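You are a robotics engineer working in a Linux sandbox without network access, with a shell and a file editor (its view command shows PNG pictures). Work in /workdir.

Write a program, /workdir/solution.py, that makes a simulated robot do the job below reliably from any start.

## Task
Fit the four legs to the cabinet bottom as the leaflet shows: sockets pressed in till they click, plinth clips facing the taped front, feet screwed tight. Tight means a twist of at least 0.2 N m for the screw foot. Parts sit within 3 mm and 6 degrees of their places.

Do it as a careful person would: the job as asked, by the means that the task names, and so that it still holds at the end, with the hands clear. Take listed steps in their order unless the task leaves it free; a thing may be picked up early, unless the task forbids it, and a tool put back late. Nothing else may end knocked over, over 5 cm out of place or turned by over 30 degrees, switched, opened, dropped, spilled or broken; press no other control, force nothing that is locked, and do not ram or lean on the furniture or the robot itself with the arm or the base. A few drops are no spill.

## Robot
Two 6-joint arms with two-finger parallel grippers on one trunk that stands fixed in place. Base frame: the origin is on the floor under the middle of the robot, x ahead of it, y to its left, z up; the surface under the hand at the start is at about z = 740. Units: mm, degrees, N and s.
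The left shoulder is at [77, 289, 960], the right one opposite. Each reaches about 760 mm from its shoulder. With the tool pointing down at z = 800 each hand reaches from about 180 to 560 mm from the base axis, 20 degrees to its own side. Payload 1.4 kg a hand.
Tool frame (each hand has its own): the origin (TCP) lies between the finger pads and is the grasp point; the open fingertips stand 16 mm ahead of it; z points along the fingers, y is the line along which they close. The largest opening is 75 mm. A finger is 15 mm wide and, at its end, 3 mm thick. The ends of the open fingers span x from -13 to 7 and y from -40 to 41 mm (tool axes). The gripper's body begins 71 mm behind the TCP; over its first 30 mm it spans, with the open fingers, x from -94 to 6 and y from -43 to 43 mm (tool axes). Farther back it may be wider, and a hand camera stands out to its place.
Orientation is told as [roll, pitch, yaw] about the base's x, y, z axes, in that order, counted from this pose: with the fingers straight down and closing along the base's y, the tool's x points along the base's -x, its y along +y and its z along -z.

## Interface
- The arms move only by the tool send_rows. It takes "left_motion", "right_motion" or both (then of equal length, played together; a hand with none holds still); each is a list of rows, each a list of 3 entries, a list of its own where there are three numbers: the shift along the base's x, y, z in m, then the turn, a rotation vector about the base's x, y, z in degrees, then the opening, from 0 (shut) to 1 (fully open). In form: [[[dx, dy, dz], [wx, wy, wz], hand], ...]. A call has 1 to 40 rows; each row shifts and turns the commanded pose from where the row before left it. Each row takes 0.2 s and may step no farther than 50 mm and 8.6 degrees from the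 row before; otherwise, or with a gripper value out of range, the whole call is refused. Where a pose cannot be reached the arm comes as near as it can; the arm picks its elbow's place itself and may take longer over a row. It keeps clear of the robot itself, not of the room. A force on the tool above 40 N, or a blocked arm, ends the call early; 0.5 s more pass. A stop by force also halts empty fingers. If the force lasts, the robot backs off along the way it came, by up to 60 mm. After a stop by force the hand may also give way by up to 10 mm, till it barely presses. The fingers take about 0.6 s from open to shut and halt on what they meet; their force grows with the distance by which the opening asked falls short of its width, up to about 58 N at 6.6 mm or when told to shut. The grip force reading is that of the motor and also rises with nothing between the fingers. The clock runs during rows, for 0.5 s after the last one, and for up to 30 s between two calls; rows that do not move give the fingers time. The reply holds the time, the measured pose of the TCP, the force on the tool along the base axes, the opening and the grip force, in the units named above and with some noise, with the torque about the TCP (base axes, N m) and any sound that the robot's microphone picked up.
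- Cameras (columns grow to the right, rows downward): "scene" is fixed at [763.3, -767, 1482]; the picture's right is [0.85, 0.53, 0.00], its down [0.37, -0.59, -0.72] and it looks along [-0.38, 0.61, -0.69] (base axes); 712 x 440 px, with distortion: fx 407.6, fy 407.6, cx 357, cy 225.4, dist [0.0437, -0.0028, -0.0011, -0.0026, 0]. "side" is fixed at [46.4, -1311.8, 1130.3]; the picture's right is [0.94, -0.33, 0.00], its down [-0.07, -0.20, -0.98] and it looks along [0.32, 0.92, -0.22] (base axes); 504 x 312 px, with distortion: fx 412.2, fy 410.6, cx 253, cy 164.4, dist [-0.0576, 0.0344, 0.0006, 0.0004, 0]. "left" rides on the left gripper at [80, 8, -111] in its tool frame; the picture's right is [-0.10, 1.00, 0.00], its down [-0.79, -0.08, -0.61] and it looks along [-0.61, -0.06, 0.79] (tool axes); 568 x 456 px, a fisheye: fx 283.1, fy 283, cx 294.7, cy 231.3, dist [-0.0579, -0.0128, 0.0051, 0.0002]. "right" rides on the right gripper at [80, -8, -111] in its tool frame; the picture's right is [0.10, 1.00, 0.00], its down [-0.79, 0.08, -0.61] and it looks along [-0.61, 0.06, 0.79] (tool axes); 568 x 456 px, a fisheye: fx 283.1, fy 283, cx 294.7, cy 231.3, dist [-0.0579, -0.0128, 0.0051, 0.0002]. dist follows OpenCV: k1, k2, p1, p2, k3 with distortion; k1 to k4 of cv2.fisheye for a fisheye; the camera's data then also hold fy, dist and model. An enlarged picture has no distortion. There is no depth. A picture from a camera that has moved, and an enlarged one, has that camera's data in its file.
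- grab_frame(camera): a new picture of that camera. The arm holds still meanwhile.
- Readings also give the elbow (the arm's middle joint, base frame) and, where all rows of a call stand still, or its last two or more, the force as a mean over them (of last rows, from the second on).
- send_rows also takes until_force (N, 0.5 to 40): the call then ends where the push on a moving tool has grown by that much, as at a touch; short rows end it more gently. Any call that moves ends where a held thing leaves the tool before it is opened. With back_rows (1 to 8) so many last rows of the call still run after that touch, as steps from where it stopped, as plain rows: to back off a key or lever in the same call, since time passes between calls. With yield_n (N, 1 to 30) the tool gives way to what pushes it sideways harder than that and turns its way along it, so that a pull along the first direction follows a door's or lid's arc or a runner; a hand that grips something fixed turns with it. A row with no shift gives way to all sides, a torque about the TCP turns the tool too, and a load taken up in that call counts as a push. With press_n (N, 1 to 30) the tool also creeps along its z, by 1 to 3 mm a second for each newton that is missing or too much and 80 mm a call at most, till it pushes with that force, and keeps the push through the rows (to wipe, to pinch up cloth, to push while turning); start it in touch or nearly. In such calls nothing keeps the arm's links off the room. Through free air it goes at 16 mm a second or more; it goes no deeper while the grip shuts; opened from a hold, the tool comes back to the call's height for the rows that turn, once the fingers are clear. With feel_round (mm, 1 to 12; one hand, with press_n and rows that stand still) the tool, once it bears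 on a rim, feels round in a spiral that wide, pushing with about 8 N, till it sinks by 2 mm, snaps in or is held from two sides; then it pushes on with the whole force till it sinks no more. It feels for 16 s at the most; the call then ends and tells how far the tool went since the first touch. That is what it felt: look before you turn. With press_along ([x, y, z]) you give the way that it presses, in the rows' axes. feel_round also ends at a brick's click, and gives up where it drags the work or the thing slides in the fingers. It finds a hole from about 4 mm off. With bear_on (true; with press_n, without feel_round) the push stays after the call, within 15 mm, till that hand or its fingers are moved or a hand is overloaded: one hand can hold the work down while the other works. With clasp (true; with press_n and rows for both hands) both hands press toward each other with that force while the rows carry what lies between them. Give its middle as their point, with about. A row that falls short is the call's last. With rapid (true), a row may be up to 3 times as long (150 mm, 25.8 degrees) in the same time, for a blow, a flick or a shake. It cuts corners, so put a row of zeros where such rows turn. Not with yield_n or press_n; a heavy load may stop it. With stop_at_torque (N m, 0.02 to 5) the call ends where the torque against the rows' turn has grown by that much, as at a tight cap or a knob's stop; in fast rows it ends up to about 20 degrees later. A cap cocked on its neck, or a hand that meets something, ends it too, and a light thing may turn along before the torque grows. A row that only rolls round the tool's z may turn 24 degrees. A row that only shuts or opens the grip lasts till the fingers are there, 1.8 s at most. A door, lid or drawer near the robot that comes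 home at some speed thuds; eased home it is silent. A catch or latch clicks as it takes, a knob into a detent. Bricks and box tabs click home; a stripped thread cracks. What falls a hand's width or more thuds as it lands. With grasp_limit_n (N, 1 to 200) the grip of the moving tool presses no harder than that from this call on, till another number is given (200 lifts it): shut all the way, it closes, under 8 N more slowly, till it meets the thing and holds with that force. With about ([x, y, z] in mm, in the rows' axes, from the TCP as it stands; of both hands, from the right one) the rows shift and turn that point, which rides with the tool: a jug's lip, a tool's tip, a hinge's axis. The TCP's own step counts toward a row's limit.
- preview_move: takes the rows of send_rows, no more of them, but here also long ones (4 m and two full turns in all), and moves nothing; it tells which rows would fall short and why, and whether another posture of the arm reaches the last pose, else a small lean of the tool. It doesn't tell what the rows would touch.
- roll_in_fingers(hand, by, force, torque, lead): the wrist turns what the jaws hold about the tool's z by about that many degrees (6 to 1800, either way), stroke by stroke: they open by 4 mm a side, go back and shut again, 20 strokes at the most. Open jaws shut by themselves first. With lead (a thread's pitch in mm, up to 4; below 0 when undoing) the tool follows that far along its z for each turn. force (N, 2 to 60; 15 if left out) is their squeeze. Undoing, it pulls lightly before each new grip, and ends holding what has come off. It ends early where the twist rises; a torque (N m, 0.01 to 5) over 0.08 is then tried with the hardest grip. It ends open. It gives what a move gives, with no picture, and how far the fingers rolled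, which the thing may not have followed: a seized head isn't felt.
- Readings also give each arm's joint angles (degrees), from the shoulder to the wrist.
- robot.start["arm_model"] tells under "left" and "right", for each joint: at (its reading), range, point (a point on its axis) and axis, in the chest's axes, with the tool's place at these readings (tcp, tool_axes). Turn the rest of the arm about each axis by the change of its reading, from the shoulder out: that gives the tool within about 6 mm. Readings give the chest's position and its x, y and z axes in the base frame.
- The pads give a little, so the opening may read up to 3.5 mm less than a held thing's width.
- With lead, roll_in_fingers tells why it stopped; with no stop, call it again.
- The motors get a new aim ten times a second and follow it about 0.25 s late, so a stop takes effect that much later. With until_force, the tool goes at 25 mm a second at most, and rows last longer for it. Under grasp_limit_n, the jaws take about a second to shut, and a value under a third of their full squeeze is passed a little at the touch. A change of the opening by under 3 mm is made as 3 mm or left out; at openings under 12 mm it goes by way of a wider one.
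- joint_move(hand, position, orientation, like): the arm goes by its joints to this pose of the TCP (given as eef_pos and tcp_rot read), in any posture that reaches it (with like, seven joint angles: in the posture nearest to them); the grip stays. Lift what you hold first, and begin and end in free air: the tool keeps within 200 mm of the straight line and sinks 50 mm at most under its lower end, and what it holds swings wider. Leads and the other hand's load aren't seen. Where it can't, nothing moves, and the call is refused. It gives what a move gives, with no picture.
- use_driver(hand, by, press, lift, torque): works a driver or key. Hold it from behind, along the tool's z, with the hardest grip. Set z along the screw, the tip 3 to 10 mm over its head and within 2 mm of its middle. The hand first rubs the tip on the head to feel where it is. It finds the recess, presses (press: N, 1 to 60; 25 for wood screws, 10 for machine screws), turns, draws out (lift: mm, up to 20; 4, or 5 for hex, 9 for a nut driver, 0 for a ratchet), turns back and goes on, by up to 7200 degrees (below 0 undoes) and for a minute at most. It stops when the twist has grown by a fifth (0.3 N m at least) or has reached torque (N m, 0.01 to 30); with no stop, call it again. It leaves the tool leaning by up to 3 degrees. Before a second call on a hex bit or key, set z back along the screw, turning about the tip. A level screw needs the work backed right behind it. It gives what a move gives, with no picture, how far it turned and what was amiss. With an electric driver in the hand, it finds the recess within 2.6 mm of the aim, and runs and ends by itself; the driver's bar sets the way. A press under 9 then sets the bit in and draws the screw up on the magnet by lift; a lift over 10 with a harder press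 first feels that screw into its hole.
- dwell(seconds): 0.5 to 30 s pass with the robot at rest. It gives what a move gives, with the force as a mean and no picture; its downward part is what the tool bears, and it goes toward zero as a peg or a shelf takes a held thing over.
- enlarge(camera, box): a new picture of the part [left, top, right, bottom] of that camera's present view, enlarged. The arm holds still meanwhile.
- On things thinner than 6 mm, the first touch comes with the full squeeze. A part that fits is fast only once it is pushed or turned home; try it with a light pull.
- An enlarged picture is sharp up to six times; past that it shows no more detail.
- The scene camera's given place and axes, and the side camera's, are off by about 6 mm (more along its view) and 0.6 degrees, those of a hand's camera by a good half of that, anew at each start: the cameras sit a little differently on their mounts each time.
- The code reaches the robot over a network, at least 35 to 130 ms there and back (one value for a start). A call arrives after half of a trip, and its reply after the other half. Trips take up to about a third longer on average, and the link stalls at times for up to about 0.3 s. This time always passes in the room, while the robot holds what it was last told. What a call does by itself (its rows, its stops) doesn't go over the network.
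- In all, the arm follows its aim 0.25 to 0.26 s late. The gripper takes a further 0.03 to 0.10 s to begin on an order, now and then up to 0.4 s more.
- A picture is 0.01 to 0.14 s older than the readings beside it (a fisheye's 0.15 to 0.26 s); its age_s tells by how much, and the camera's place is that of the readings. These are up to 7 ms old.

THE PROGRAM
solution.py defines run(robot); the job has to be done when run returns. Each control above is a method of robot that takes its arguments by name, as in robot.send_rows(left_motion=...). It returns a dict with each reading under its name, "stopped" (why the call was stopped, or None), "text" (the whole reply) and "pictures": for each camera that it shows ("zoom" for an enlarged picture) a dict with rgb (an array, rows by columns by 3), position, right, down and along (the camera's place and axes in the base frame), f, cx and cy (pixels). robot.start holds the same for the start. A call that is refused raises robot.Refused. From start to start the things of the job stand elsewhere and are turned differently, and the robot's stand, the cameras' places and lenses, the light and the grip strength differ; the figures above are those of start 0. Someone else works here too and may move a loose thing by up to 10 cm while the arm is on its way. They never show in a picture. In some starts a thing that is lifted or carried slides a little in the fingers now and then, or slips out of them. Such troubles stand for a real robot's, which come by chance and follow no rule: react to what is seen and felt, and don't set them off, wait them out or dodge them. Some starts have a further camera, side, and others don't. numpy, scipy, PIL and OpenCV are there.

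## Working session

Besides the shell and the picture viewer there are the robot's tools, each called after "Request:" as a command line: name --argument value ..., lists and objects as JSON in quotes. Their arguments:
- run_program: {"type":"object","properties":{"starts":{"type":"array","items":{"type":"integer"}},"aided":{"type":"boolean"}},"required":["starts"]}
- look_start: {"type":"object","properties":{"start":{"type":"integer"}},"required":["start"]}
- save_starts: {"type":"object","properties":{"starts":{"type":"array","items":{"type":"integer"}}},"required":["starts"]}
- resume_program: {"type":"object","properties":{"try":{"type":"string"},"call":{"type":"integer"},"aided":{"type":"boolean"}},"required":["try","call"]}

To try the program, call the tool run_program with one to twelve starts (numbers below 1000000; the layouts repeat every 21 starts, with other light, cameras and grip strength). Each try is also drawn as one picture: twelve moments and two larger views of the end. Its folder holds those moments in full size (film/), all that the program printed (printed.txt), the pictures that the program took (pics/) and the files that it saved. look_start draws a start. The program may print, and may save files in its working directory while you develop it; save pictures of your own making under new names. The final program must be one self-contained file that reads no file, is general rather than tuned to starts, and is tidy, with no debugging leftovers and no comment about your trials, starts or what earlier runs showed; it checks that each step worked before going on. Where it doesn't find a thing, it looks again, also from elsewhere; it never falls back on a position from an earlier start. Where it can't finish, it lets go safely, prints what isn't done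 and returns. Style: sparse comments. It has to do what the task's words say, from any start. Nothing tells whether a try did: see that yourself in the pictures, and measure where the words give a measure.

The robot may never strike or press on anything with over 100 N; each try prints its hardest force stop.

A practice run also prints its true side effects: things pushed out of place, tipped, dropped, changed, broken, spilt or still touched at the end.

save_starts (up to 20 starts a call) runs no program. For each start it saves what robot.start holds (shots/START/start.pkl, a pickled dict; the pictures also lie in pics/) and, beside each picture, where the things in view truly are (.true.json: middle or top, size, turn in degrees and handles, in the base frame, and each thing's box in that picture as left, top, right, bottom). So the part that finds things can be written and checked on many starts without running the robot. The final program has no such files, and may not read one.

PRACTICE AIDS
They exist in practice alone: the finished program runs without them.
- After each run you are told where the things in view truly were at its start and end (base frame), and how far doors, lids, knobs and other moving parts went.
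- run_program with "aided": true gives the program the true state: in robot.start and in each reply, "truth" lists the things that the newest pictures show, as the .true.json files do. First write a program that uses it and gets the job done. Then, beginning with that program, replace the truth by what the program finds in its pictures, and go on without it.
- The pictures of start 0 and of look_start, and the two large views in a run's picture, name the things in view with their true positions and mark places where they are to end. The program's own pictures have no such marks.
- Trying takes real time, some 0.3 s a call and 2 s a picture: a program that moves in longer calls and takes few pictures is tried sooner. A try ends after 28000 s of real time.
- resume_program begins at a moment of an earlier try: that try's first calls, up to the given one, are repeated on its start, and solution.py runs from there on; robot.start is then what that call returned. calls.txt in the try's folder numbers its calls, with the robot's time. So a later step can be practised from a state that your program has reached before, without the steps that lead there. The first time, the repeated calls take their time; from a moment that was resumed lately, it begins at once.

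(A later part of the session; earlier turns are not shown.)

```bash
cd /workdir && sed -n 1,360p src/g_job.py
```

```text
# ---------------------------------------------------------------- getting about and looking

# x, y toward the arm's own side, z, heading and tilt of the tool, for a panel at x = 480, y = 0
SIDE_VIEWS = [(430, 190, 930, 55, 15), (330, 320, 940, 0, 0), (420, 470, 930, -50, 15), (470, 400, 920, -15, 15),
              (480, 240, 920, 15, 15)]
MIDDLE_VIEWS = [(420, 190, 950, -55, 15), (320, 60, 950, -20, 0), (480, 90, 945, -30, 15)]
TALLEST = BOARD_Z + 100


class Scout:
    """Moves the arms through free air, and keeps what is known of the bench up to date."""

    def __init__(self, robot):
        self.link = Link(robot)
        self.arms = [Arm(self.link, name) for name in HANDS]
        self.bench = Bench()
        self.parked = set()
        self.leaflet_finder = None
        self.random = np.random.default_rng(0)

    def headroom(self, arm):
        """A function that tells how high the hand and its load are over everything, for a pose of the tool."""
        points = hand_points(max(arm.opening, arm.width()))
        if arm.load:
            points = np.r_[points, apply(arm.held(), arm.load.shape.corners[::3])]
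        relief = Relief(self.bench, self.bench.parts(), 15, floor=PANEL_Z + 10 if arm.load else TALLEST)
        return lambda M: min(relief.clearance(apply(M, points)), 14 + arm.body_gap(arm.joints_for(M)[0]))

    def travel(self, arm, M, wait=2):
        """Goes straight up, across and straight down to M, with the other arm out of the way."""
        for other in self.arms:
            if other is not arm:
                self.park(other)
        self.parked.discard(arm)
        self.route(arm, M).send(wait)

    def park(self, arm):
        if arm not in self.parked:
            self.route(arm, tool_pose((270, arm.side * 470, 980), arm.side * 35 * DEG, 6 * DEG)).send()
            self.parked.add(arm)

    def route(self, arm, M):
        step = offset(arm.pose_at(arm.aim), M)
        if norm(step[:2]) < 8 and norm(step[3:]) < 8 * DEG:
            return arm.glide(M, 20)
        headroom = self.headroom(arm)

        def climb(q):
            start, path = arm.pose_at(q), [q]
            while headroom(arm.pose_at(path[-1])) < 14 and len(path) < 12:
                path.append(arm.joints_for(arm.within_reach(raised(start, 16 * len(path))))[0])
            return path

        up, down = climb(arm.aim), climb(arm.joints_for(arm.within_reach(M))[0])
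        share = 0.5 - 0.5 * np.cos(np.linspace(0, np.pi, 25))[:, None]
        arch, across = 2 * np.sqrt(share * (1 - share)), []
        for lift in (0, 3, 6, 10, 16, 24):
            path = up[-1] + share * (down[-1] - up[-1]) - arch * lift * DEG * np.eye(6)[1]
            across.append((min(headroom(arm.pose_at(q)) - 12 * height for q, (height,) in zip(path, arch)), path))
            if across[-1][0] >= 12:
                break
        across = max(across, key=lambda option: option[0])[1]
        for path in (up, across, down[::-1]):
            if len(path) > 1:
                arm.sweep(path[1:])
        return arm

    def view_from(self, arm, M):
        """A whole picture from M, or from as near to it as is safe."""
        headroom = self.headroom(arm)
        for _ in range(30):
            if arm.joints_for(M)[1] > 5 and headroom(M) > 14:
                break
            M = frame(10 * unit((380, arm.side * 280, 980) - M[:3, 3])) @ M
        self.travel(arm, M, 3)
        return arm.look()

    def viewpoints(self, part):
        """(arm, pose of the tool) for close looks at a part: the best first, and each from another side."""
        marks, others, options = apply(part.pose, part.shape.points[::8]), self.bench.parts(part), []
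        for arm in self.arms:
            probe, headroom = self.link.whole[arm.name], self.headroom(arm)
            probe.riders = arm.riders()
            for heading, tilt, back in itertools.product(np.arange(0, 360, 20) * DEG, (0, 20, 40), (0, 50, 100)):
                M = tool_pose(apply(level(*part.pose[:2, 3], 915, heading), -back * EX), heading, tilt * DEG)
                probe.pose = M @ arm.camera
                if arm.joints_for(M)[1] > 8 and headroom(M) > 14:
                    seen = probe.project(marks)[1] & ~probe.hidden(marks, others)
                    options.append((seen.mean() ** 2 / norm(probe.pose[:3, 3] - part.middle()), arm, M))
        chosen = []
        for _, arm, M in sorted(options, key=lambda option: -option[0]):
            if all(norm(apply(M, EYE) - apply(other, EYE)) > 120 for _, other in chosen):
                chosen.append((arm, M))
        return chosen

    def overview(self, arm, scatter=0):
        x, y = self.bench.panel.pose[:2, 3] if self.bench.panel else (440, 0)
        p = np.array([max(x, 400), y + arm.side * 90, 990]) + self.random.uniform(-scatter, scatter, 3) * (1, 1, 0.3)
        return self.view_from(arm, tool_pose(p, -arm.side * 30 * DEG, 15 * DEG))

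    def calibrate(self, arm, scatter):
        """Learns the arm's errors by looking at the panel from many postures."""
        bench = self.bench
        arm.forget()
        view = self.overview(arm, scatter)
        view.balance(white_gain(view.raw[view.raw[..., 2] >= np.percentile(view.raw[..., 2], 92)]))
        pose = find_panel(view)
        if bench.panel is None:
            bench.panel = Body(PANEL, pose)
            self.leaflet_finder = LeafletFinder(bench.panel)
            bench.leaflet = self.leaflet_finder.nearest_pose()
        arm.find_fingers([view])
        view.pose = bench.panel.pose @ inv(pose) @ view.pose
        share, information = sight_panel(view, bench.panel, rough=True)
        if share < 0.7:
            raise Trouble('the panel does not show')
        top = apply(bench.panel.pose, np.stack(np.broadcast_arrays(np.arange(-80, 81, 20), np.c_[-100:101:20], 0), -1))
        uv, seen = view.project(top)
        seen[seen] = ~view.hidden(top[seen], ())
        arm.gain = white_gain(view.colours(uv, view.raw)[seen])
        arm.calibrate(view, information)
        first, headroom = [view], self.headroom(arm)
        for q in panel_poses(arm, bench.panel, 11, lambda M: headroom(M) > 10):
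            self.travel(arm, arm.pose_at(q), 3)
            view = arm.look()
            if len(first) < 4:
                first.append(view)
                if len(first) == 4:
                    arm.find_fingers(first)
            share, information = sight_panel(view, bench.panel)
            if share > 0.78:
                arm.calibrate(view, information)
                self.leaflet_finder.add(view)
        if len(arm.sights) < 8 or arm.misfit() > 1.5:
            raise Trouble('the views of the panel disagree')
        arm.find_stretch()

    def prepare(self):
        for attempt in range(4):
            self.bench = Bench()
            try:
                for arm in self.arms:
                    self.calibrate(arm, 25 * attempt)
                    self.survey(arm.side)
                self.bench.leaflet = self.leaflet_finder.pose()
                if not self.follow_panel(self.arms[0]):
                    return
                print('The panel was moved during the calibration.')
            except Trouble as trouble:
                print(f'Calibration: {trouble}.')
        raise Trouble('the arms could not be calibrated')

    def follow_panel(self, arm):
        """Looks where the panel is, and moves what is on it along; tells whether it has gone far."""
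        bench = self.bench
        for attempt, viewer in enumerate([arm, *self.arms, *self.arms]):
            view = self.overview(viewer, 20 * attempt)
            for rough in (False, True):
                seen = Body(PANEL, find_panel(view, bench.panel.pose[:2, 3], 140) if rough else bench.panel.pose)
                fit([view], [seen], {seen: slack(12, 1, 0.2, 5)}, (), 25 if rough else 12, 2.5)
                pose = level(*seen.pose[:2, 3], PANEL_Z, yaw_of(seen.pose))
                on_it = [Body(part.shape, pose @ inv(bench.panel.pose) @ part.pose) for part in bench.on_panel()]
                fit([view], [seen], {seen: slack(5, 1, 0.2, 2)}, on_it, 4)
                if rate([view], seen, on_it)[0] > 0.65:
                    return bench.move_panel(level(*seen.pose[:2, 3], PANEL_Z, yaw_of(seen.pose))) > 5
        raise Trouble('the panel does not show')

    def survey(self, side, scatter=0):
        """Looks for loose parts on the left (1), in the middle (0) or on the right (-1)."""
        bench, views = self.bench, []
        x0, y0 = bench.panel.pose[:2, 3]
        for arm in self.arms:
            for x, y, z, heading, tilt in SIDE_VIEWS if side == arm.side else () if side else MIDDLE_VIEWS:
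                dx, dy, turned = self.random.uniform(-scatter, scatter, 3)
                arm.opening = FULL_OPENING
                place = (x + 0.7 * (x0 - 480) + dx, y0 + arm.side * y + dy, z)
                views.append(self.view_from(arm, tool_pose(place, (arm.side * heading + turned / 3) * DEG, tilt * DEG)))
                self.leaflet_finder.add(views[-1])
        near, far = sorted((y0 + side * 120, side * 640) if side else (y0 - 240, y0 + 240))
        for part in [part for part in bench.loose if near + 40 < part.middle()[1] < far - 40]:
            share = best_fit(nearest_views(views, part.middle()), part.kind, [part.pose], bench.bodies(part), 4)[0]
            if share < 0.45:
                bench.loose.remove(part)
        wanted = {kind: bench.missing(kind) for kind in KINDS}
        bench.loose += find_parts(views, (180, near), (800, far), wanted, bench.parts(), [bench.panel])

    def search(self, kind, pose):
        """Surveys the table, from this pose outward, till no part of the kind is missing."""
        sides = sorted((0, 1, -1), key=lambda side: abs(pose[1, 3] - self.bench.panel.pose[1, 3] - 380 * side))
        for scatter, side in itertools.product((15, 50, 80), sides):
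            self.survey(side, scatter)
            if not self.bench.missing(kind):
                return

    def sight_loose(self, arm, part):
        """Corrects a loose part's pose from close by."""
        view, others = arm.look(part.corners(), 25), self.bench.bodies(part)
        trials = []
        for pose in look_alikes(part.kind, part.pose):
            trial = Part(part.kind, pose)
            fit([view], [trial], {trial: slack(6, 2, 3, 10)}, others, 8)
            trials.append((*rate([view], trial, others), trial.pose))
        share, _, part.pose = max(trials, key=lambda trial: trial[1])
        if share < 0.45:
            self.bench.loose.remove(part)
            raise Lost('it is not where it was', part.pose)

    def recognise(self, arm, part, leg, within=6):
        """Looks at a part on its leg and corrects its pose; tells whether it shows there, or clearly within so many mm."""
        kind, others, trials = part.kind, self.bench.bodies(part), []
        view = arm.look(part.corners(), 30)
        for spin in (0, -12, 12) if kind is CLIP else (0,):
            seen = Part(kind, part.pose @ turn(EZ, spin * DEG))
            fit([view], [seen], {seen: slack(2, 4, 1.5, 4)}, others, 7)
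            trials.append((*rate([view], seen, others), seen))
        share, _, seen = max(trials, key=lambda trial: trial[1])
        if share < (0.65 if kind is FOOT else 0.55):
            share, seen = best_fit([view], kind, [seen.pose] + self.bench.mishaps(part, leg), others, 10)
        if share < 0.45 or norm(seen.pose[:2, 3] - part.pose[:2, 3]) > (within if share > 0.65 else 6):
            return False
        part.pose = seen.pose
        return True

    @staticmethod
    def sight_load(arm, view):
        """Corrects the load's pose in the hand; tells whether it has slid."""
        load, tool, before = arm.load, inv(arm.camera), arm.held()
        down, trials = frame(-7 * view.pose[2, :3]), []
        spins = [turn(EZ, spin * DEG) for spin in ((-20, 20) if load.kind is TUBE else ())]
        near = [load.pose, down @ load.pose, *(load.pose @ spin for spin in spins)]
        near += [tool @ turn(EY, angle * DEG) @ before for angle in (-12, 12)]
        far = [slide @ tool @ turn(EY, angle * DEG) @ before for angle in range(-45, 46, 10) for slide in (np.eye(4), down)]
        for poses in (near, far):
            for load.pose in poses:
                lever = load.pose[:3, 3] - tool[:3, 3]
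                modes = [np.r_[axis * spread, 0, 0, 0] for axis, spread in zip(tool[:3, :3].T, (2, 0.7, 2))]
                modes += [np.r_[np.cross(axis, lever), axis] * spread * DEG for axis, spread in zip(tool[:3, :3].T, (1, 4, 1))]
                modes.append(np.r_[0, 0, 0, load.pose[:3, 2]] * (0 if load.kind is SOCKET else 4 * DEG))
                fit([view], [load], {load: np.linalg.inv(np.transpose(modes) @ modes)}, reach=4)
                shift, lean = np.linalg.norm((arm.held() - before)[:3, [3, 2]], axis=0)
                share, merit = rate([view], load)
                trials.append((merit * (1 + 0.35 * np.exp(-(shift / 4) ** 2 - (lean / (3 * DEG)) ** 2)), share, load.pose))
            _, share, load.pose = max(trials, key=lambda trial: trial[0])
            if share > 0.6:
                break
        change = offset(before, arm.held())
        return norm(change[:3]) > 5 or norm(change[3:]) > 7 * DEG

    def sight_seat(self, arm, leg, seat):
        """Looks at the load and at what takes it; returns the seat as this arm finds it, or None."""
        bench, kind = self.bench, arm.load.kind
        if kind is SOCKET:
            known, prior, view = bench.panel, slack(3, 1, 0.2, 0.7), arm.look()
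        else:
            known = bench.fitted[SOCKET if kind is TUBE else TUBE, leg]
            prior = slack(3, 1, 0.3 if kind is TUBE else 1.0, 1.5)
            view = arm.look(np.r_[known.corners(), apply(arm.pose() @ arm.held(), arm.load.shape.corners)])
        if self.sight_load(arm, view):
            raise Trouble('it lies differently in the fingers')
        seen, others = Body(known.shape, known.pose), bench.parts(known)
        fit([view], [seen], {seen: prior}, others, 6)
        change = seen.pose @ inv(known.pose)
        entry = seat[:3, 3] + EZ * ENTRY[kind]
        shift = apply(change, entry) - entry
        if rate([view], seen, others)[0] > 0.35 and norm(shift) < 7:
            return nudge(seat, np.r_[shift, 0, 0, yaw_of(change) if kind in (SOCKET, TUBE) else 0])
        return None


# ---------------------------------------------------------------- the job

LOOK_HEIGHT = 20.0
# Heights over the seat: the one to go for, and the one that shows that the part has gone in so far.
STAGES = {SOCKET: [(3, 7.2)], TUBE: [(11, 18)], CLIP: [(60, 67), (42, 49)], FOOT: [(10, 17)]}
PITCH = 4.0 / (2 * np.pi)
THREAD_LENGTH = 16.0
TIGHT_TWIST = 0.5


class Job(Scout):
    def __init__(self, robot):
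        super().__init__(robot)
        self.origin = None
        self.failed = []
        self.stalls = self.presses = 0

    def legs(self, kind):
        """The legs that take this kind, the far ones first."""
        return sorted(LEGS[:kind.count], key=lambda leg: -apply(self.bench.panel.pose, (*leg, 0))[0])

    def work(self):
        self.prepare()
        for kind in KINDS:
            if self.bench.missing(kind):
                self.search(kind, self.bench.whereabouts(kind))
            for leg in self.legs(kind):
                self.install(kind, leg)
        self.follow_panel(self.arm)
        for leg in self.legs(CLIP):
            self.square(leg)

    def install(self, kind, leg):
        """Goes on step by step, whatever happens on the way, till the part is seen to be home."""
        self.failed, self.stalls, self.presses, lost, searches = [], 0, 0, None, 0
        for _ in range(60):
            try:
                if self.arm.opening == 0 and not self.arm.load:
                    self.release()
                if lost is not None:
                    searches += 1
                    self.bench.fitted.pop((kind, leg), None)
                    self.search(kind, lost)
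                    if self.bench.missing(kind):
                        self.suspect(kind, leg, lost)
                    lost = None
                if self.advance(kind, leg):
                    return
            except (Trouble, np.linalg.LinAlgError) as trouble:
                print(f'{kind.name} at {leg}: {trouble}.')
                lost = getattr(trouble, 'pose', lost)
                if searches > 5:
                    break
        raise Trouble(f'the {kind.name} at {leg} could not be fitted')

    def suspect(self, kind, leg, pose):
        """A part that was lost close to its leg is taken to be on it; tells whether that is so here."""
        part = Part(kind, pose)
        near = self.bench.miss(part, leg)[0] < 40
        if near:
            self.bench.fitted[kind, leg] = Part(kind, self.bench.seat_of(part, leg))
        return near

    def advance(self, kind, leg):
        """Takes the step that is due; tells whether the part is home."""
        bench, part = self.bench, self.bench.fitted.get((kind, leg))
        if self.arm.load:
            try:
                self.deliver(leg)
            except Lost as slip:
                if not self.suspect(kind, leg, slip.pose):
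                    raise
        elif part is None:
            self.fetch(kind, leg)
        elif self.inspect(part, leg):
            return True
        elif kind is FOOT and self.has_entered(part, leg):
            self.tighten(part, leg)
        else:
            bench.loose.append(bench.fitted.pop((kind, leg)))
        return False

    def reluctance(self, tool):
        """The extra cost of a pose of the tool that is like failed ones."""
        return 4 * sum(norm(M[:3, 3] - tool[:3, 3]) < 25 and norm(M[:3, :3] - tool[:3, :3]) < 0.4 for M in self.failed) ** 2

    def choose(self, parts, leg):
        """The best (part, arm, grasp); loose neighbours are ignored if need be."""
        here = self.arm.pose()
```

```bash
cd /workdir && sed -n 360,700p src/g_job.py
```

```text
        here = self.arm.pose()

        def extra(arm, tool):
            return self.reluctance(tool) + (min(0.5, norm(here[:3, :3] - tool[:3, :3])) if arm is self.arm else 1)

        for unsteady, crowded in ((False, False), (True, False), (True, True)):
            planner = Planner(self.arms, self.bench, parts[0].kind, [part.pose for part in parts if unsteady])
            ways = [(cost + extra(arm, part.pose @ grasp.pose), part, arm, grasp) for part in parts for cost, arm, grasp
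                    in planner.ways(part, leg, self.bench.fitted.values() if crowded else self.bench.parts(part))]
            if ways:
                return min(ways, key=lambda way: way[0])[1:]
        self.bench.loose.remove(parts[0])
        raise Lost('none can be reached', parts[0].pose)

    def hover(self, part, grasp):
        """The tool's pose over a grasp, with the fingertips clear of the part."""
        tips = apply(part.pose, grasp.points[:len(FINGER_POINTS)])[:, 2].min()
        return self.arm.within_reach(raised(part.pose @ grasp.pose, max(HOVER, part.corners()[:, 2].max() + 14 - tips)))

    def fetch(self, kind, leg):
        parts = [part for part in self.bench.loose if part.kind is kind]
        if not parts:
            raise Lost('none is in sight', self.bench.whereabouts(kind))
        part, arm, grasp = self.choose([part for part in self.bench.on_panel() if part in parts] or parts, leg)
        for _ in range(4):
            self.arm, arm.opening = arm, grasp.opening
            self.travel(arm, self.hover(part, grasp))
            self.sight_loose(arm, part)
            part, arm, grasp = self.choose([part], leg)
            step = offset(self.arm.pose(), part.pose @ grasp.pose)
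            if arm is self.arm and norm(step[:2]) < 30 and norm(step[3:]) < 20 * DEG:
                break
        self.arm = arm
        self.take(part, grasp)
        self.bench.loose.remove(part)
        self.origin = arm.pose(), part.corners()[:, 2].min()
        if not (self.has_entered(part, leg) and self.push_home(leg, self.bench.seat_of(part, leg))):
            arm.glide(raised(part.pose @ grasp.pose, 30), 10).send()

    def reach_for(self, part, grasp):
        """Brings the open fingers down beside the part; tells whether they got there."""
        arm, M, above = self.arm, part.pose @ grasp.pose, self.hover(part, grasp)
        arm.grasp, arm.opening = grasp, grasp.opening
        if norm(offset(arm.pose(), above) * (1, 1, 0, 100, 100, 100)) > 6:
            self.travel(arm, above, 1)
        arm.settle(above, within=1.5, tries=2)
        arm.glide(raised(M, 30), 10).glide(raised(M, 10), 10).glide(M, 5).send(free=False)
        if 4 < norm(offset(arm.pose(), M)[:3]) < 12:
            arm.settle(M, within=2.5, tries=2)
        return norm(offset(arm.pose(), M)[:3]) < 6

    def squeeze(self):
        arm = self.arm
        arm.grip(0).send(0, False)
        return -4.5 < arm.width() - arm.grasp.width < 1.5

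    def take(self, part, grasp):
        arm = self.arm
        if not (self.reach_for(part, grasp) and self.squeeze()):
            self.failed.append(part.pose @ grasp.pose)
            self.release()
            raise Trouble('the grasp missed')
        held = inv(grasp.pose)
        held[::2, 3] = (inv(arm.pose()) @ part.pose)[::2, 3]
        arm.load = Part(part.kind, inv(arm.camera) @ held)
        self.link.heard = ''

    def release(self):
        arm = self.arm
        arm.load = None
        arm.relax().queue([], 1).grip(arm.grasp.opening).glide(raised(arm.pose(), HOVER + 5)).send(2)

    def deliver(self, leg):
        arm, kind = self.arm, self.arm.load.kind
        planner = Planner(self.arms, self.bench, kind, [self.origin[0] @ arm.held()])
        goal = planner.destination(arm, arm.grasp.moved(inv(arm.held())), leg)
        if goal is None or self.stalls > 6:
            self.put_back()
            raise Trouble('it has to be taken anew')
        pose, final, steady = goal
        self.travel(arm, arm.carrying(raised(pose, LOOK_HEIGHT + (ENTRY[kind] if final else 5))))
        if final:
            self.insert(leg, pose)
        elif self.sight_load(arm, arm.look(apply(arm.pose() @ arm.held(), arm.load.shape.corners))):
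            raise Trouble('it lies differently in the fingers')
        else:
            self.set_down(pose, steady)

    def set_down(self, pose, steady=True):
        arm, kind = self.arm, self.arm.load.kind
        arm.glide(arm.carrying(raised(pose, 7))).send()
        arm.settle(arm.carrying(raised(pose, 7)), arm.held()[:3, 3], within=2, tries=2)
        arm.glide(arm.carrying(raised(pose, -3)), 3).send(free=False)
        if steady:
            self.bench.loose.append(Part(kind, pose))
        self.release()
        if not steady:
            raise Lost('it was left to settle', pose)

    def put_back(self):
        """Sets the load down where it was taken."""
        arm, (tool, ground) = self.arm, self.origin
        pose = tool @ arm.held()
        pose = raised(pose, ground - apply(pose, arm.load.shape.corners)[:, 2].min())
        self.failed.append(tool)
        self.stalls = 0
        self.travel(arm, arm.carrying(raised(pose, 30)))
        self.set_down(pose)

    def height(self, seat):
        return (self.arm.pose() @ self.arm.held())[2, 3] - seat[2, 3]

    def insert(self, leg, seat):
        """Lines the load up by eye and fits it; each stall shifts the next try a little."""
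        arm, kind, stalls = self.arm, self.arm.load.kind, self.stalls
        found = self.sight_seat(arm, leg, seat)
        if found is None and stalls % 2 == 0:
            self.stalls += not self.follow_panel(arm)
            raise Trouble('the seat does not show where it was')
        aside = 1.2 * np.sqrt(max(0, stalls - 1)) * np.array([np.cos(2.4 * stalls), np.sin(2.4 * stalls)])
        spin = (0, 0, 12, -12, 24, -24, 0)[stalls] * DEG if kind is TUBE else 0
        seat = nudge(seat if found is None else found, np.r_[aside, 0, 0, 0, spin])
        above = arm.carrying(raised(seat, ENTRY[kind] + 4))
        arm.glide(above, 6).send()
        arm.settle(above, arm.held()[:3, 3])
        if not (all(self.sink(seat, goal, limit) for goal, limit in STAGES[kind]) and self.push_home(leg, seat)):
            self.stalls += 1
            arm.relax().glide(arm.carrying(raised(seat, ENTRY[kind] + LOOK_HEIGHT)), 8).send(2)
            raise Trouble('it does not go in')

    def sink(self, seat, goal, limit):
        """Lowers the load toward one height; if it stays over the other, pushes, and then stirs it about."""
        arm = self.arm
        tip, push = arm.held()[:3, 3], 5
        if arm.load.kind is SOCKET:
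            # Under a push the arm bends more than its motors tell, the more so the farther it reaches.
            push, limit = 9, limit + 1 - 3 * (norm((seat[:3, 3] - arm.chain.base)[:2]) / 650) ** 2
        arm.glide(arm.carrying(raised(seat, goal)), 3).send(free=False)
        if self.height(seat) > limit:
            arm.bear((0, 0, -push), tip).send(free=False)
        if self.height(seat) > limit:
            for i in range(30):
                size, angle = 2 + i / 9, i * 36 * DEG
                arm.bear((size * np.cos(angle), size * np.sin(angle), -5), tip, 0.55 * np.sin(angle * 2 / 3), 1)
            arm.bear((0, 0, -push), tip).send(free=False)
        return self.height(seat) <= limit

    def push_home(self, leg, seat):
        """Takes a part that has entered to its seat and lets go; tells whether it had entered."""
        arm, kind = self.arm, self.arm.load.kind
        tip, part = arm.held()[:3, 3], Part(kind, seat)
        part.pose = self.bench.seat_of(part, leg)
        if kind is SOCKET:
            clicked = self.press_in()
            if not clicked and self.height(seat) > 8:
                return False
            # One that was home already can't click again.
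            self.presses += 1
            part.home = clicked or self.presses > 2
            self.failed.append(arm.pose())
        elif kind is FOOT:
            start = arm.pose() @ arm.held()
            part.pose = raised(part.pose, self.height(seat))
            self.wind([arm.carrying(start @ turn(EZ, -FIRST_TWIST * i / 7)) for i in range(1, 8)], tip, 4).send(free=False)
        else:
            arm.glide(arm.carrying(raised(seat, -2)), 6).send(free=False)
            arm.bear((0, 0, -8 if kind is TUBE else -4), tip).send(free=False)
            part.home = self.height(seat) < 2.5
        self.bench.fitted[kind, leg] = part
        arm.grasp = arm.grasp.moved(inv(arm.held()))
        self.release()
        return True

    def press_in(self):
        """Presses a socket harder and harder, easing off in between; tells whether it has clicked home."""
        arm, tip = self.arm, self.arm.held()[:3, 3]
        for push in PRESSES:
            arm.bear((0, 0, -push), tip, rows=4).queue([], 3).bear((0, 0, -3), tip).send(2, False)
            if 'snap' in self.link.heard or 'click' in self.link.heard:
                return True
        return False

    def wind(self, poses, point, push, twist=0.0):
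        """Queues these poses of the tool, with a downward push and a clockwise twist at this point of it."""
        arm = self.arm
        path = [arm.chain.solve(arm.reading_for(M))[0] for M in poses]
        return arm.follow(path, (0, 0, -push), point, -twist)

    def sight_fitted(self, part, leg):
        """Corrects the pose of a part that should be on its leg, looking from elsewhere if need be."""
        if not self.recognise(self.arm, part, leg):
            self.follow_panel(self.arm)
            for arm, M in self.viewpoints(part)[:3]:
                self.travel(arm, M, 3)
                if self.recognise(arm, part, leg, 25):
                    return
            raise Lost('it is not on its leg', part.pose)

    def has_entered(self, part, leg):
        return (self.bench.miss(part, leg) < (7, STAGES[part.kind][-1][1] + 2, 9, 15)).all()

    def inspect(self, part, leg):
        """Tells whether a part is seen to be home, as it was felt to be."""
        self.sight_fitted(part, leg)
        limits = (6, 5 if part.kind is FOOT else 3.5, 4.5, 3.5 if part.kind is CLIP else 30)
        part.home &= (abs(self.bench.miss(part, leg)) < limits).all()
        if part.home:
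            part.pose = self.bench.seat_of(part, leg)
        return part.home

    def tighten(self, part, leg):
        """Screws a foot down stroke by stroke, slowly near the end, till it is tight."""
        seat = self.bench.seat_of(part, leg)
        self.arm, grasp, first, last = Planner(self.arms, self.bench, FOOT).stroke(seat, self.arm)
        arm, tip = self.arm, inv(grasp.pose)[:3, 3]
        arm.grasp, arm.opening = grasp, grasp.opening
        part.pose = frame(part.pose[:3, 3], seat[:3, :3]) @ turn(EZ, first)
        self.travel(arm, self.hover(part, grasp))
        self.sight_fitted(part, leg)
        if not self.has_entered(part, leg):
            return
        x, y, z = part.pose[:3, 3]
        yaw, left = first, min(z - seat[2, 3], THREAD_LENGTH) / PITCH

        def at(angle, to_go):
            return frame((x, y, seat[2, 3] + PITCH * max(0, to_go)), seat[:3, :3]) @ turn(EZ, angle) @ grasp.pose

        def turned(meant):
            return meant / 2 + wrap(yaw - meant / 2 - yaw_of(inv(seat) @ arm.pose() @ inv(grasp.pose)))

        part.pose = at(yaw, left) @ inv(grasp.pose)
        there, creeping, strained = self.reach_for(part, grasp), 0, 0
        for _ in range(120):
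            if not there or arm.opening and not self.squeeze() or left < -3 * np.pi:
                self.release()
                raise Trouble('the foot does not turn with the fingers')
            yaw -= turned(0)
            if creeping:
                # Each step starts from the twist that the last one met, so that it grows gently.
                twist = np.clip(arm.twist(), 0, TIGHT_TWIST + 0.1)
                step = (1.5 if twist > 0.25 else 3) * DEG
                self.wind([at(yaw - step, left)], tip, FOOT_PUSH / 2, twist).send(2, False)
                gone = turned(0)
                strained += arm.twist() > 0.7 * TIGHT_TWIST
                part.home = arm.twist() > TIGHT_TWIST + 0.1 * max(0, gone / DEG) or strained > 30
                creeping = 3 if arm.twist() > 0.15 else creeping - 1
            else:
                near = left < 210 * DEG
                span, pace = (yaw - last, 3 * DEG) if near else (min(yaw - last, left - 190 * DEG), 8 * DEG)
                self.wind([at(yaw - step, left - step) for step in np.r_[pace / 2:span:pace, span]], tip, 3)
                stopped = arm.send(free=False, stop_at_torque=0.15 if near else 0.3)
                gone, creeping = turned(span), 3 * (stopped or near and arm.twist() > 0.15)
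            yaw, left = yaw - gone, left - gone
            part.pose = at(yaw, left) @ inv(grasp.pose)
            if part.home:
                self.wind([at(yaw, left)] * 4, tip, FOOT_PUSH)
                break
            if yaw < last + 2 * DEG:
                back = np.linspace(yaw, first, int((first - yaw) / (8.2 * DEG)) + 2)[1:]
                arm.relax().grip(grasp.width + 12)
                self.wind([at(angle, left) for angle in back], tip, 0).queue([], 2)
                yaw = first
        self.release()

    def square(self, leg):
        """Screwing a foot on can shake the clip under it round; this makes sure that it faces the front."""
        clip, self.failed = self.bench.fitted[CLIP, leg], []
        for attempt in range(8):
            clip.home = False
            try:
                for self.arm, M in self.viewpoints(clip)[:1]:
                    self.arm.opening = FULL_OPENING
                    self.travel(self.arm, M, 3)
                self.sight_fitted(clip, leg)
                clip.home = self.bench.miss(clip, leg)[3] < (3 if attempt < 3 else 4.5)
                if clip.home:
                    return
                self.push_round(clip, leg)
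            except (Trouble, np.linalg.LinAlgError) as trouble:
                print(f'clip at {leg}: {trouble}.')

    def push_round(self, clip, leg):
        """Turns a clip toward the front with the shut fingertips, step by step and by eye."""
        seat = self.bench.seat_of(clip, leg)
        side = np.sign(yaw_of(inv(seat) @ clip.pose))

        def error():
            return side * yaw_of(inv(seat) @ clip.pose)

        def at(angle):
            return frame((*middle, seat[2, 3]), seat[:3, :3]) @ turn(EZ, side * angle)

        middle = clip.pose[:2, 3]
        clip.pose = at(error())
        options = Planner(self.arms, self.bench, CLIP).pushes(clip, leg, side)
        if not options:
            raise Trouble('no room to turn it')
        _, arm, push, start = min(options, key=lambda option: option[0] + self.reluctance(clip.pose @ option[2].pose))
        self.failed.append(clip.pose @ push.pose)
        self.arm, arm.grasp, arm.opening = arm, push, 0
        self.travel(arm, clip.pose @ start.pose)
        arm.settle(clip.pose @ start.pose, within=1.5, tries=2)
        self.recognise(arm, clip, leg)
        middle, first = clip.pose[:2, 3], error()
        angle = first + PUSH_GAP
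        try:
            arm.glide(at(angle) @ push.pose, 4).send(free=False)
            while error() > 1.2 * DEG and angle > -PUSH_GAP:
                angle -= error()
                arm.glide(at(angle) @ push.pose, 2).send(2, False)
                clip.pose = at(min(error(), angle))
                self.recognise(arm, clip, leg)
        finally:
            arm.glide(at(angle + PUSH_GAP) @ push.pose, 4).glide(at(first) @ start.pose, 6)
            arm.glide(raised(at(first) @ start.pose, 115)).send()

    def clear_away(self):
        if self.arm.load:
            self.put_back()
        elif self.arm.opening == 0:
            self.release()
        for arm in self.arms:
            self.park(arm)

    def report(self):
        done = [key for key, part in self.bench.fitted.items() if part.home]
        undone = [f'{kind.name} at {leg}' for kind in KINDS for leg in LEGS[:kind.count] if (kind, leg) not in done]
        print('Not done: ' + ', '.join(undone) if undone else 'All four legs are fitted.')


def run(robot):
    job = Job(robot)
    for stage in (job.work, job.clear_away):
        try:
            stage()
        except (Trouble, np.linalg.LinAlgError) as trouble:
            print(f'Giving up: {trouble}.')
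    job.report()
```

```bash
cd /workdir && cat src/f_plan.py
```

```text
# ---------------------------------------------------------------- grasps and plans

EYE = np.array([80.0, 0, -111])
HOVER = 45.0
NEVER = 1e6
STEP_COST = 10.0


class Grasp:
    """The tool's pose in a part's frame; only a final grasp leaves the part free to be fitted."""

    def __init__(self, pose, width, opening, final=True, cost=0.0):
        self.pose, self.width, self.opening, self.final, self.cost = pose, width, opening, final, cost
        self.points = apply(pose, hand_points(opening))

    def moved(self, pose):
        return Grasp(pose, self.width, self.opening, self.final, self.cost)


def hold(point, heading, tilt, pad=(-3, 0, 0)):
    """The tool's pose that lays this spot of the pads beside a point of the part."""
    return tool_pose(point, heading * DEG, tilt * DEG) @ frame(-np.array(pad, float))


def tip_depth(tilt):
    """How far the fingertips reach under the point they hold."""
    points = apply(hold((0, 0, 0), 0, tilt), FINGER_POINTS)
    return -points[abs(points[:, 0]) < 40, 2].min()


def all_grasps(kind):
    """For round parts only one line of closing is listed, as they may be taken at any spin."""
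    upright, steep = np.arange(-50, 61, 5), np.r_[-140:-55:5, 60:141:5]
    grasps = []

    def add(width, opening, headings, tilts, point, final=True, cost=0.0, **options):
        for heading, tilt in itertools.product(headings, tilts):
            where = point(tilt) if callable(point) else point
            grasps.append(Grasp(hold(where, heading, tilt, **options), width, opening, final, cost))

    if kind is SOCKET:
        add(38.1, 56, range(30, 360, 60), np.r_[-50:101:5], lambda tilt: (0, 0, 7 + tip_depth(tilt)))
        add(38.1, 56, range(30, 360, 60), np.r_[37:91:3], (0, 0, 22), cost=1.0, pad=(-1, 0, 7))
        add(52, 68, (90, 270), range(-180, 180, 10), (0, 0, 3), False, 2)
        add(66, 75, (0, 180), range(-180, 180, 10), (0, 0, 3), False, 4)
    elif kind is TUBE:
        # The hexagon has to show in the camera.
        add(32, 56, [0], upright[upright >= 10], (0, 0, 62))
        add(32, 56, [0], upright[upright < 10], (0, 0, 62), cost=2)
        add(32, 56, [0], np.r_[35:66:5], (0, 0, 60), cost=0.3, pad=(-1, 0, 5))
        add(32, 56, [0], np.r_[-55:-30:5], (0, 0, 60), cost=2, pad=(-1, 0, 5))
        add(32, 56, [0], steep, (0, 0, 46), False, 0.5, pad=(-1, 0, 5))
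    elif kind is CLIP:
        add(41.4, 60, (70, 90, 110, 250, 270, 290), upright, lambda tilt: (0, 0, 4 + tip_depth(tilt)))
        add(52.6, 70, (0, 180), upright, lambda tilt: (0, -5.6, 4 + tip_depth(tilt)), cost=1.5)
        add(41.4, 60, (90, 270), steep, (0, 0, 10), False, 1)
        add(52.6, 70, (0, 180), steep, (0, -5.6, 10), False, 2)
    else:
        add(57.2, 75, [0], upright, (0, 0, 41))
        add(57.2, 75, [0], steep, (0, 0, 39), False, 0.5)
        add(37.4, 60, [0], np.r_[-180:-119:10, 120:171:10], (0, 0, 8), False, 1)

    def clear(grasp):
        inside = apply(inv(grasp.pose), kind.filling)
        fingers = min(FINGERS[side].distance(inside - EY * side * grasp.width / 2).min() for side in (-1, 1))
        return fingers > -0.5 and PALM.distance(inside).min() > 4

    return [grasp for grasp in grasps if clear(grasp)]


def all_pushes(side):
    """Ways to turn a fitted clip with the shut fingertips, clear of the foot and in plain sight.

    They bear on this side's wing of the plate, at its end or from behind, or on the other wing's face.
    """
    hand, foot = finger_shape((-1, 1)), frame(EZ * (SEAT_Z[FOOT] - SEAT_Z[CLIP]))
    tips = hand.filling(2)
    tips = tips[tips[:, 2] > -20]
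    leg = [circle(r, z, 24) for r, z in ((21, 0), (21, 20), (16, 35), (18.7, 55), (18.7, 70), (28.6, 88), (28.6, 99))]
    leg = np.vstack([*leg, box(-2, 2, -32, -28, 0, 20)])
    marks = CLIP.shape.points[CLIP.shape.points[:, 1] < -15]
    contacts = [((side * 23, -30.5, 8), -side * EX, 0), ((side * 19, -27, 8), -EY, 2), ((-side * 17, -33, 8), EY, 2)]
    pushes = []
    tilts = np.r_[-40:41:10, 45:61:5]
    for (spot, way, cost), heading, tilt, roll in itertools.product(contacts, range(0, 360, 10), tilts, range(-28, 29, 14)):
        M = tool_pose(spot, heading * DEG, tilt * DEG) @ turn(EX, roll * DEG) @ frame(-11 * EZ)
        P = apply(M, tips) - spot
        M[:3, 3] -= way * (P @ way)[(abs(P @ np.cross(EZ, way)) < 3) & (P[:, 2] < 12)].max()
        inside, eye = apply(inv(M), leg), apply(M, EYE)
        if min(hand.distance(inside).min(), PALM.distance(inside).min() - 3) > 4:
            hidden = FOOT.shape.hides(apply(inv(foot), eye), apply(inv(foot), marks), 2)
            hidden |= hand.hides(EYE, apply(inv(M), marks))
            hidden |= TUBE.shape.hides(eye + 25 * EZ, marks + 25 * EZ)
            pushes.append(Grasp(M, 0, 0, cost=cost + 10 * hidden.mean()))
    return pushes


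SEAT_Z = {SOCKET: 0.0, TUBE: 4.0, CLIP: 27.5, FOOT: 82.0}
GRASPS = {kind: all_grasps(kind) for kind in KINDS}
PUSH_GAP = 9 * DEG
ENTRY = {SOCKET: 10.0, TUBE: 23.5, CLIP: 72.5, FOOT: 18.0}      # heights over the seat at the first touch
FIRST_TWIST = 40 * DEG
PRESSES = (22, 28, 33)
FOOT_PUSH = 12


def is_round(kind):
    return kind in (TUBE, FOOT)


def seats(kind, leg, panel):
    """The poses in which a part is fitted at a leg."""
    count = kind.fold or 24
    return np.array([panel.pose @ level(*leg, SEAT_Z[kind], 2 * np.pi * i / count) for i in range(count)])


class Bench:
    """What is known of the things on the table."""

    def __init__(self):
        self.panel = self.leaflet = None
        self.loose, self.fitted = [], {}

    def parts(self, *but):
        return [part for part in [*self.loose, *self.fitted.values()] if part not in but]

    def bodies(self, *but):
        return [self.panel] + self.parts(*but)

    def missing(self, kind):
        return kind.count - sum(part.kind is kind for part in self.parts())

    def whereabouts(self, kind):
        """Where a part of this kind is likeliest to lie."""
        return next((part for part in self.loose if part.kind is kind), self.panel).pose

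    def on_panel(self):
        return [part for part in self.parts() if (abs(apply(inv(self.panel.pose), part.middle())[:2]) < (132, 150)).all()]

    def move_panel(self, pose):
        """Takes what is on the panel along, and tells how far its corners go."""
        change, corners = pose @ inv(self.panel.pose), apply(self.panel.pose, PANEL.corners)
        for body in [*self.on_panel(), self.panel]:
            body.pose = change @ body.pose
        return np.linalg.norm(apply(change, corners) - corners, axis=1).max()

    def seat_of(self, part, leg):
        """Of the poses that a part may have at this leg, the one nearest to its own."""
        return min(seats(part.kind, leg, self.panel), key=lambda seat: norm(seat[:3, :3] - part.pose[:3, :3]))

    def miss(self, part, leg):
        """How far a part is from its seat: sideways, upward, in lean and in yaw."""
        step = offset(self.seat_of(part, leg), part.pose)
        return np.array([norm(step[:2]), step[2], lean_of(part.pose) / DEG, abs(step[5]) / DEG])

    def mishaps(self, part, leg):
        """Poses in which a part may have stayed on its way down a leg."""
        seat, kind = self.seat_of(part, leg), part.kind
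        spins = [turn(EZ, spin * DEG) for spin in range(0, 360, 45)]
        poses = [raised(seat, ENTRY[kind] * height) @ spin for height in (0, 0.5, 1) for spin in spins[:8 if kind is CLIP else 1]]
        if kind is FOOT:
            poses += [raised(seat, 14) @ spin @ turn(EX, lean * DEG) for spin in spins for lean in (20, 40)]
        return poses

    def away_from(self, pose):
        """The parts that aren't on the upright line through this pose."""
        return [part for part in self.parts() if norm(part.pose[:2, 3] - pose[:2, 3]) > 10]


class Relief:
    """A height map of what stands on the table, grown sideways by a margin."""

    CELL = 3.0
    ORIGIN = np.array([-60.0, -810.0])
    GRID = np.stack(np.meshgrid(np.arange(-60, 960, CELL), np.arange(-810, 810, CELL), indexing='ij'), -1).astype(np.float32)

    def __init__(self, bench, parts, margin=5, ground=None, floor=PANEL_Z + 1):
        x, y = np.moveaxis(self.GRID, -1, 0)
        heights = np.full(x.shape, floor, np.float32)
        if ground is not None:
            heights[np.hypot(x - ground[0], y - ground[1]) < 80] = min(ground[2], floor)
        if bench.panel and floor < PANEL_Z + 2:
            across, along = self.local(bench.panel.pose)
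            heights[(abs(across) < 132) & (abs(along) < 150)] = PANEL_Z
        if bench.leaflet is not None:
            ahead, aside = self.local(bench.leaflet)
            heights = np.where(abs(aside) < 216, np.maximum(heights, np.minimum(TABLE_Z + 1.8 * (ahead + 6), 1010)), heights)
        # The robot's beam and shoulders.
        heights[x < 175] = 880
        heights[np.hypot(x - 60, abs(y) - 300) < 70] = 1300
        for part in parts:
            points = apply(part.pose, np.r_[part.kind.filling, part.shape.points])
            np.maximum.at(heights, self.cells(points), points[:, 2])
        size = 2 * round(margin / self.CELL) + 1
        self.heights = cv2.dilate(np.float32(heights), cv2.getStructuringElement(cv2.MORPH_ELLIPSE, (size, size)))

    def local(self, pose):
        x, y = self.GRID[:, 0, 0, None] - pose[0, 3], self.GRID[0, :, 1] - pose[1, 3]
        return x * pose[0, 0] + y * pose[1, 0], x * pose[0, 1] + y * pose[1, 1]

    def cells(self, points):
        index = np.rint((points[..., :2] - self.ORIGIN) / self.CELL).astype(int)
        return index[..., 0].clip(0, self.GRID.shape[0] - 1), index[..., 1].clip(0, self.GRID.shape[1] - 1)

    def clearance(self, points):
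        """How high the lowest of each set of points is over what lies under it."""
        return (points[..., 2] - self.heights[self.cells(points)]).min(-1)


def grasp_costs(arm, poses, grasps, relief, rise=15, push=0):
    """The cost of each grasp at each pose of a part, with the hand coming straight down; NEVER where it can't be."""
    costs = np.full((len(poses), len(grasps)), NEVER, np.float32)
    holds, points = np.array([grasp.pose for grasp in grasps]), np.array([grasp.points for grasp in grasps], np.float32)
    batch = 12000 // len(grasps) + 1
    for first in range(0, len(poses), batch):
        tools = poses[first:first + batch, None] @ holds
        rows, columns = np.nonzero((tools[..., 2, 2] < -0.45) & (abs(tools[..., 2, 1]) < 0.5))
        tools = tools[rows, columns]
        q, room = arm.joints_for(tools)
        room = np.minimum(room, arm.joints_for(frame(EZ * rise) @ tools)[1])
        rows, columns, tools, q, room = (each[room > 0] for each in (rows + first, columns, tools, q, room))
        M = np.float32(poses[rows])
        gap = relief.clearance(points[columns] @ M[:, :3, :3].transpose(0, 2, 1) + M[:, None, :3, 3])
        near = tools[:, 0, 3] < 420
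        gap[near] = np.minimum(gap[near], arm.body_gap(q[near], push))
        lean, roll = np.arccos(-tools[:, 2, 2].clip(-1, 1)), abs(tools[:, 2, 1])
        cost = 40 / (room + 8) + 4 / (gap.clip(0, 12) + 0.5) + 1.5 * lean ** 2 + 3 * roll
        costs[rows, columns] = np.where(gap > 1.5, cost, NEVER)
    return costs


def spun(kind, pose, grasps):
    """Every way to take a part at this pose, each with the number of the listed grasp that it is a turned copy of."""
    if not is_round(kind):
        return list(enumerate(grasps))
    first = np.arctan2(pose[2, 1], pose[2, 0]) if abs(pose[2, 2]) < 0.95 else 0.0
    return [(i, grasp.moved(turn(EZ, first + spin) @ grasp.pose))
            for spin in np.arange(0, 360, 15) * DEG for i, grasp in enumerate(grasps)]


class Planner:
    """Finds the cheapest way to bring a part of one kind to a leg, by way of set-downs on the panel if need be.

    As a last resort a part is set down in the attitude of one of the given poses, and left to settle.
    """

    def __init__(self, arms, bench, kind, attitudes=()):
        self.arms, self.bench, self.panel, self.kind = arms, bench, bench.panel, kind
        self.grasps = GRASPS[kind]
        self.rests = [(rest, True) for rest in kind.rests[kind is SOCKET:2 if kind is TUBE else None]]
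        self.rests += [(kind.resting(pose[:3, :3]), False) for pose in attitudes if not is_round(kind)]
        self.relief = self.stations = self.groups = self.steady = self.table = None
        self.onwards = {}

    def at_seat(self, arm, leg, grasps):
        """The cost of fitting with each grasp, and the seat that it takes."""
        kind, poses = self.kind, seats(self.kind, leg, self.panel)
        relief = Relief(self.bench, self.bench.away_from(poses[0]))
        costs = grasp_costs(arm, poses, grasps, relief, ENTRY[kind] + 12, PRESSES[-1] if kind is SOCKET else 8)
        if kind is FOOT:
            costs = np.maximum(costs, grasp_costs(arm, poses @ turn(EZ, -FIRST_TWIST), grasps, relief, ENTRY[kind]))
        if kind is SOCKET:
            costs += 6 * (1 + (poses[:, None] @ np.array([grasp.pose for grasp in grasps]))[..., 2, 2])
        return costs.min(0) + [0 if grasp.final else NEVER for grasp in grasps], poses[costs.argmin(0)]

    def lay_out(self):
        """Lists the free places on the panel with every way to rest there, and what each grasp costs at each."""
        self.relief, stations, groups, steadies = Relief(self.bench, self.bench.parts()), [], [], []
        around = Relief(self.bench, self.bench.parts(), 14)
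        for place in itertools.product((-90, -45, 0, 45, 90), (-105, -52, 0, 52, 105)):
            holes = np.linalg.norm(np.array(LEGS) - place, axis=1).min()
            for rest, steady in self.rests:
                upright = abs(rest[2, 2]) > 0.99
                spins = np.arange(0, 360, 15 if upright and is_round(self.kind) else 360 if self.kind is CLIP else 180) * DEG
                for yaw in [0.0] if is_round(self.kind) and upright else np.arange(0, 360, 15) * DEG:
                    pose = self.panel.pose @ level(*place, 0, yaw) @ rest
                    points = apply(pose, self.kind.filling[::5])
                    if holes > 40 and around.heights[around.cells(points)].max() < PANEL_Z + 2:
                        groups += [len(stations)] * len(spins)
                        steadies += [steady] * len(spins)
                        stations += [pose @ turn(EZ, spin) for spin in spins]
        self.stations, self.groups = np.array(stations).reshape(-1, 4, 4), np.array(groups, int)
        self.steady = np.array(steadies, bool)
        own = np.array([grasp.cost for grasp in self.grasps])
        self.table = {arm: grasp_costs(arm, self.stations, self.grasps, self.relief) + own for arm in self.arms}

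    def onward(self, leg):
        """What the rest of the way costs from each station, and from each grasp by way of a station."""
        if leg in self.onwards:
            return self.onwards[leg]
        if self.table is None:
            self.lay_out()
        copies = spun(self.kind, np.eye(4), self.grasps)
        held = {arm: np.full(len(self.grasps), NEVER) for arm in self.arms}
        for arm in self.arms:
            np.minimum.at(held[arm], [i for i, _ in copies], self.at_seat(arm, leg, [grasp for _, grasp in copies])[0])
        for _ in range(4):
            costs = np.min([(self.table[arm] + held[arm]).min(1) for arm in self.arms], 0)
            best = np.full(len(costs), NEVER)
            np.minimum.at(best, self.groups, costs)
            rest = best[self.groups] + STEP_COST + 3 * (abs(self.stations[:, 2, 2]) < 0.7) + 25 * ~self.steady
            by_station = {arm: (self.table[arm] + rest[:, None]).min(0, initial=NEVER) for arm in self.arms}
            held = {arm: np.minimum(held[arm], by_station[arm]) for arm in self.arms}
        self.onwards[leg] = rest, by_station
        return rest, by_station

    def ways(self, part, leg, obstacles):
        """(cost, arm, grasp) for each way to pick the part up for this leg."""
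        copies = spun(self.kind, part.pose, self.grasps)
        relief = Relief(self.bench, obstacles, ground=(*part.middle()[:2], part.corners()[:, 2].min()))
        options = []
        for arm in self.arms:
            costs = grasp_costs(arm, part.pose[None], [grasp for _, grasp in copies], relief)[0]
            usable = [(cost + grasp.cost, i, grasp) for cost, (i, grasp) in zip(costs, copies) if cost < NEVER]
            if usable:
                direct = self.at_seat(arm, leg, [grasp for *_, grasp in usable])[0]
                options += [(arm, *each, fitting) for each, fitting in zip(usable, direct)]
        if options and min(cost + fitting for _, cost, _, _, fitting in options) > 1.2 * STEP_COST:
            by_station = self.onward(leg)[1]
            options = [(arm, cost, i, grasp, min(fitting, by_station[arm][i])) for arm, cost, i, grasp, fitting in options]
        return [(cost + rest, arm, grasp) for arm, cost, _, grasp, rest in options if cost + rest < NEVER]

    def destination(self, arm, grasp, leg):
        """Where to put a held part: (its pose there, whether that is the seat, whether it will stay so), or None."""
        (direct,), (seat,) = self.at_seat(arm, leg, [grasp])
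        if direct < STEP_COST:
            return seat, True, True
        rest = self.onward(leg)[0]
        spin = np.arctan2(-grasp.pose[0, 1], grasp.pose[1, 1]) if is_round(self.kind) else 0.0
        poses = self.stations @ turn(EZ, -spin)
        costs = grasp_costs(arm, poses, [grasp], self.relief)[:, 0] + rest
        if min(direct, costs.min(initial=NEVER)) >= NEVER:
            return None
        if direct <= costs.min(initial=NEVER):
            return seat, True, True
        return poses[costs.argmin()], False, self.steady[costs.argmin()]

    def stroke(self, seat, preferred):
        """How to turn a foot far in one go: (arm, grasp, first yaw, last yaw), the yaws counted from the seat's."""
        step = 5 * DEG
        poses = np.array([raised(seat, -4) @ turn(EZ, step * i) for i in range(72)])
        grasps = [grasp for grasp in self.grasps if grasp.final]
        relief, options = Relief(self.bench, self.bench.away_from(seat), 9), []
        leans = np.array([1 + grasp.pose[2, 2] for grasp in grasps])
        for arm in self.arms:
            costs = grasp_costs(arm, poses, grasps, relief, 30, FOOT_PUSH)
            for most, bonus in ((3.5, 10), (NEVER, 0)):
                runs = np.zeros(len(grasps))
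                for i in range(144):
                    runs = (runs + 1) * (costs[i % 72] < most)
                    merits = np.minimum(runs, 40) + bonus + 4 * (arm is preferred) - 8 * leans
                    j = np.where(runs > 4, merits, -NEVER).argmax()
                    if runs[j] > 4:
                        options.append((merits[j], arm, grasps[j], step * i, step * (i - min(runs[j], 46) + 2)))
        if not options:
            raise Trouble('no room to turn the foot')
        return max(options, key=lambda option: option[0])[1:]

    def pushes(self, clip, leg, side):
        """(cost, arm, push, the same drawn back and outward) for each way to turn a clip from this side."""
        pushes = all_pushes(side)
        outward = [frame(12 * unit(apply(push.pose, (-15, 0, -20)) * (1, 1, 0))) for push in pushes]
        starts = [push.moved(turn(EZ, side * PUSH_GAP) @ out @ push.pose) for push, out in zip(pushes, outward)]
        poses = np.array([clip.pose, self.bench.seat_of(clip, leg)])
        whole, others = Relief(self.bench, self.bench.parts()), Relief(self.bench, self.bench.away_from(clip.pose))
        options = []
        for arm in self.arms:
            costs = grasp_costs(arm, poses, pushes, others).max(0) + grasp_costs(arm, poses[:1], starts, whole, 30)[0]
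            options += [(cost + push.cost, arm, push, start) for cost, push, start in zip(costs, pushes, starts) if cost < NEVER]
        return options
```

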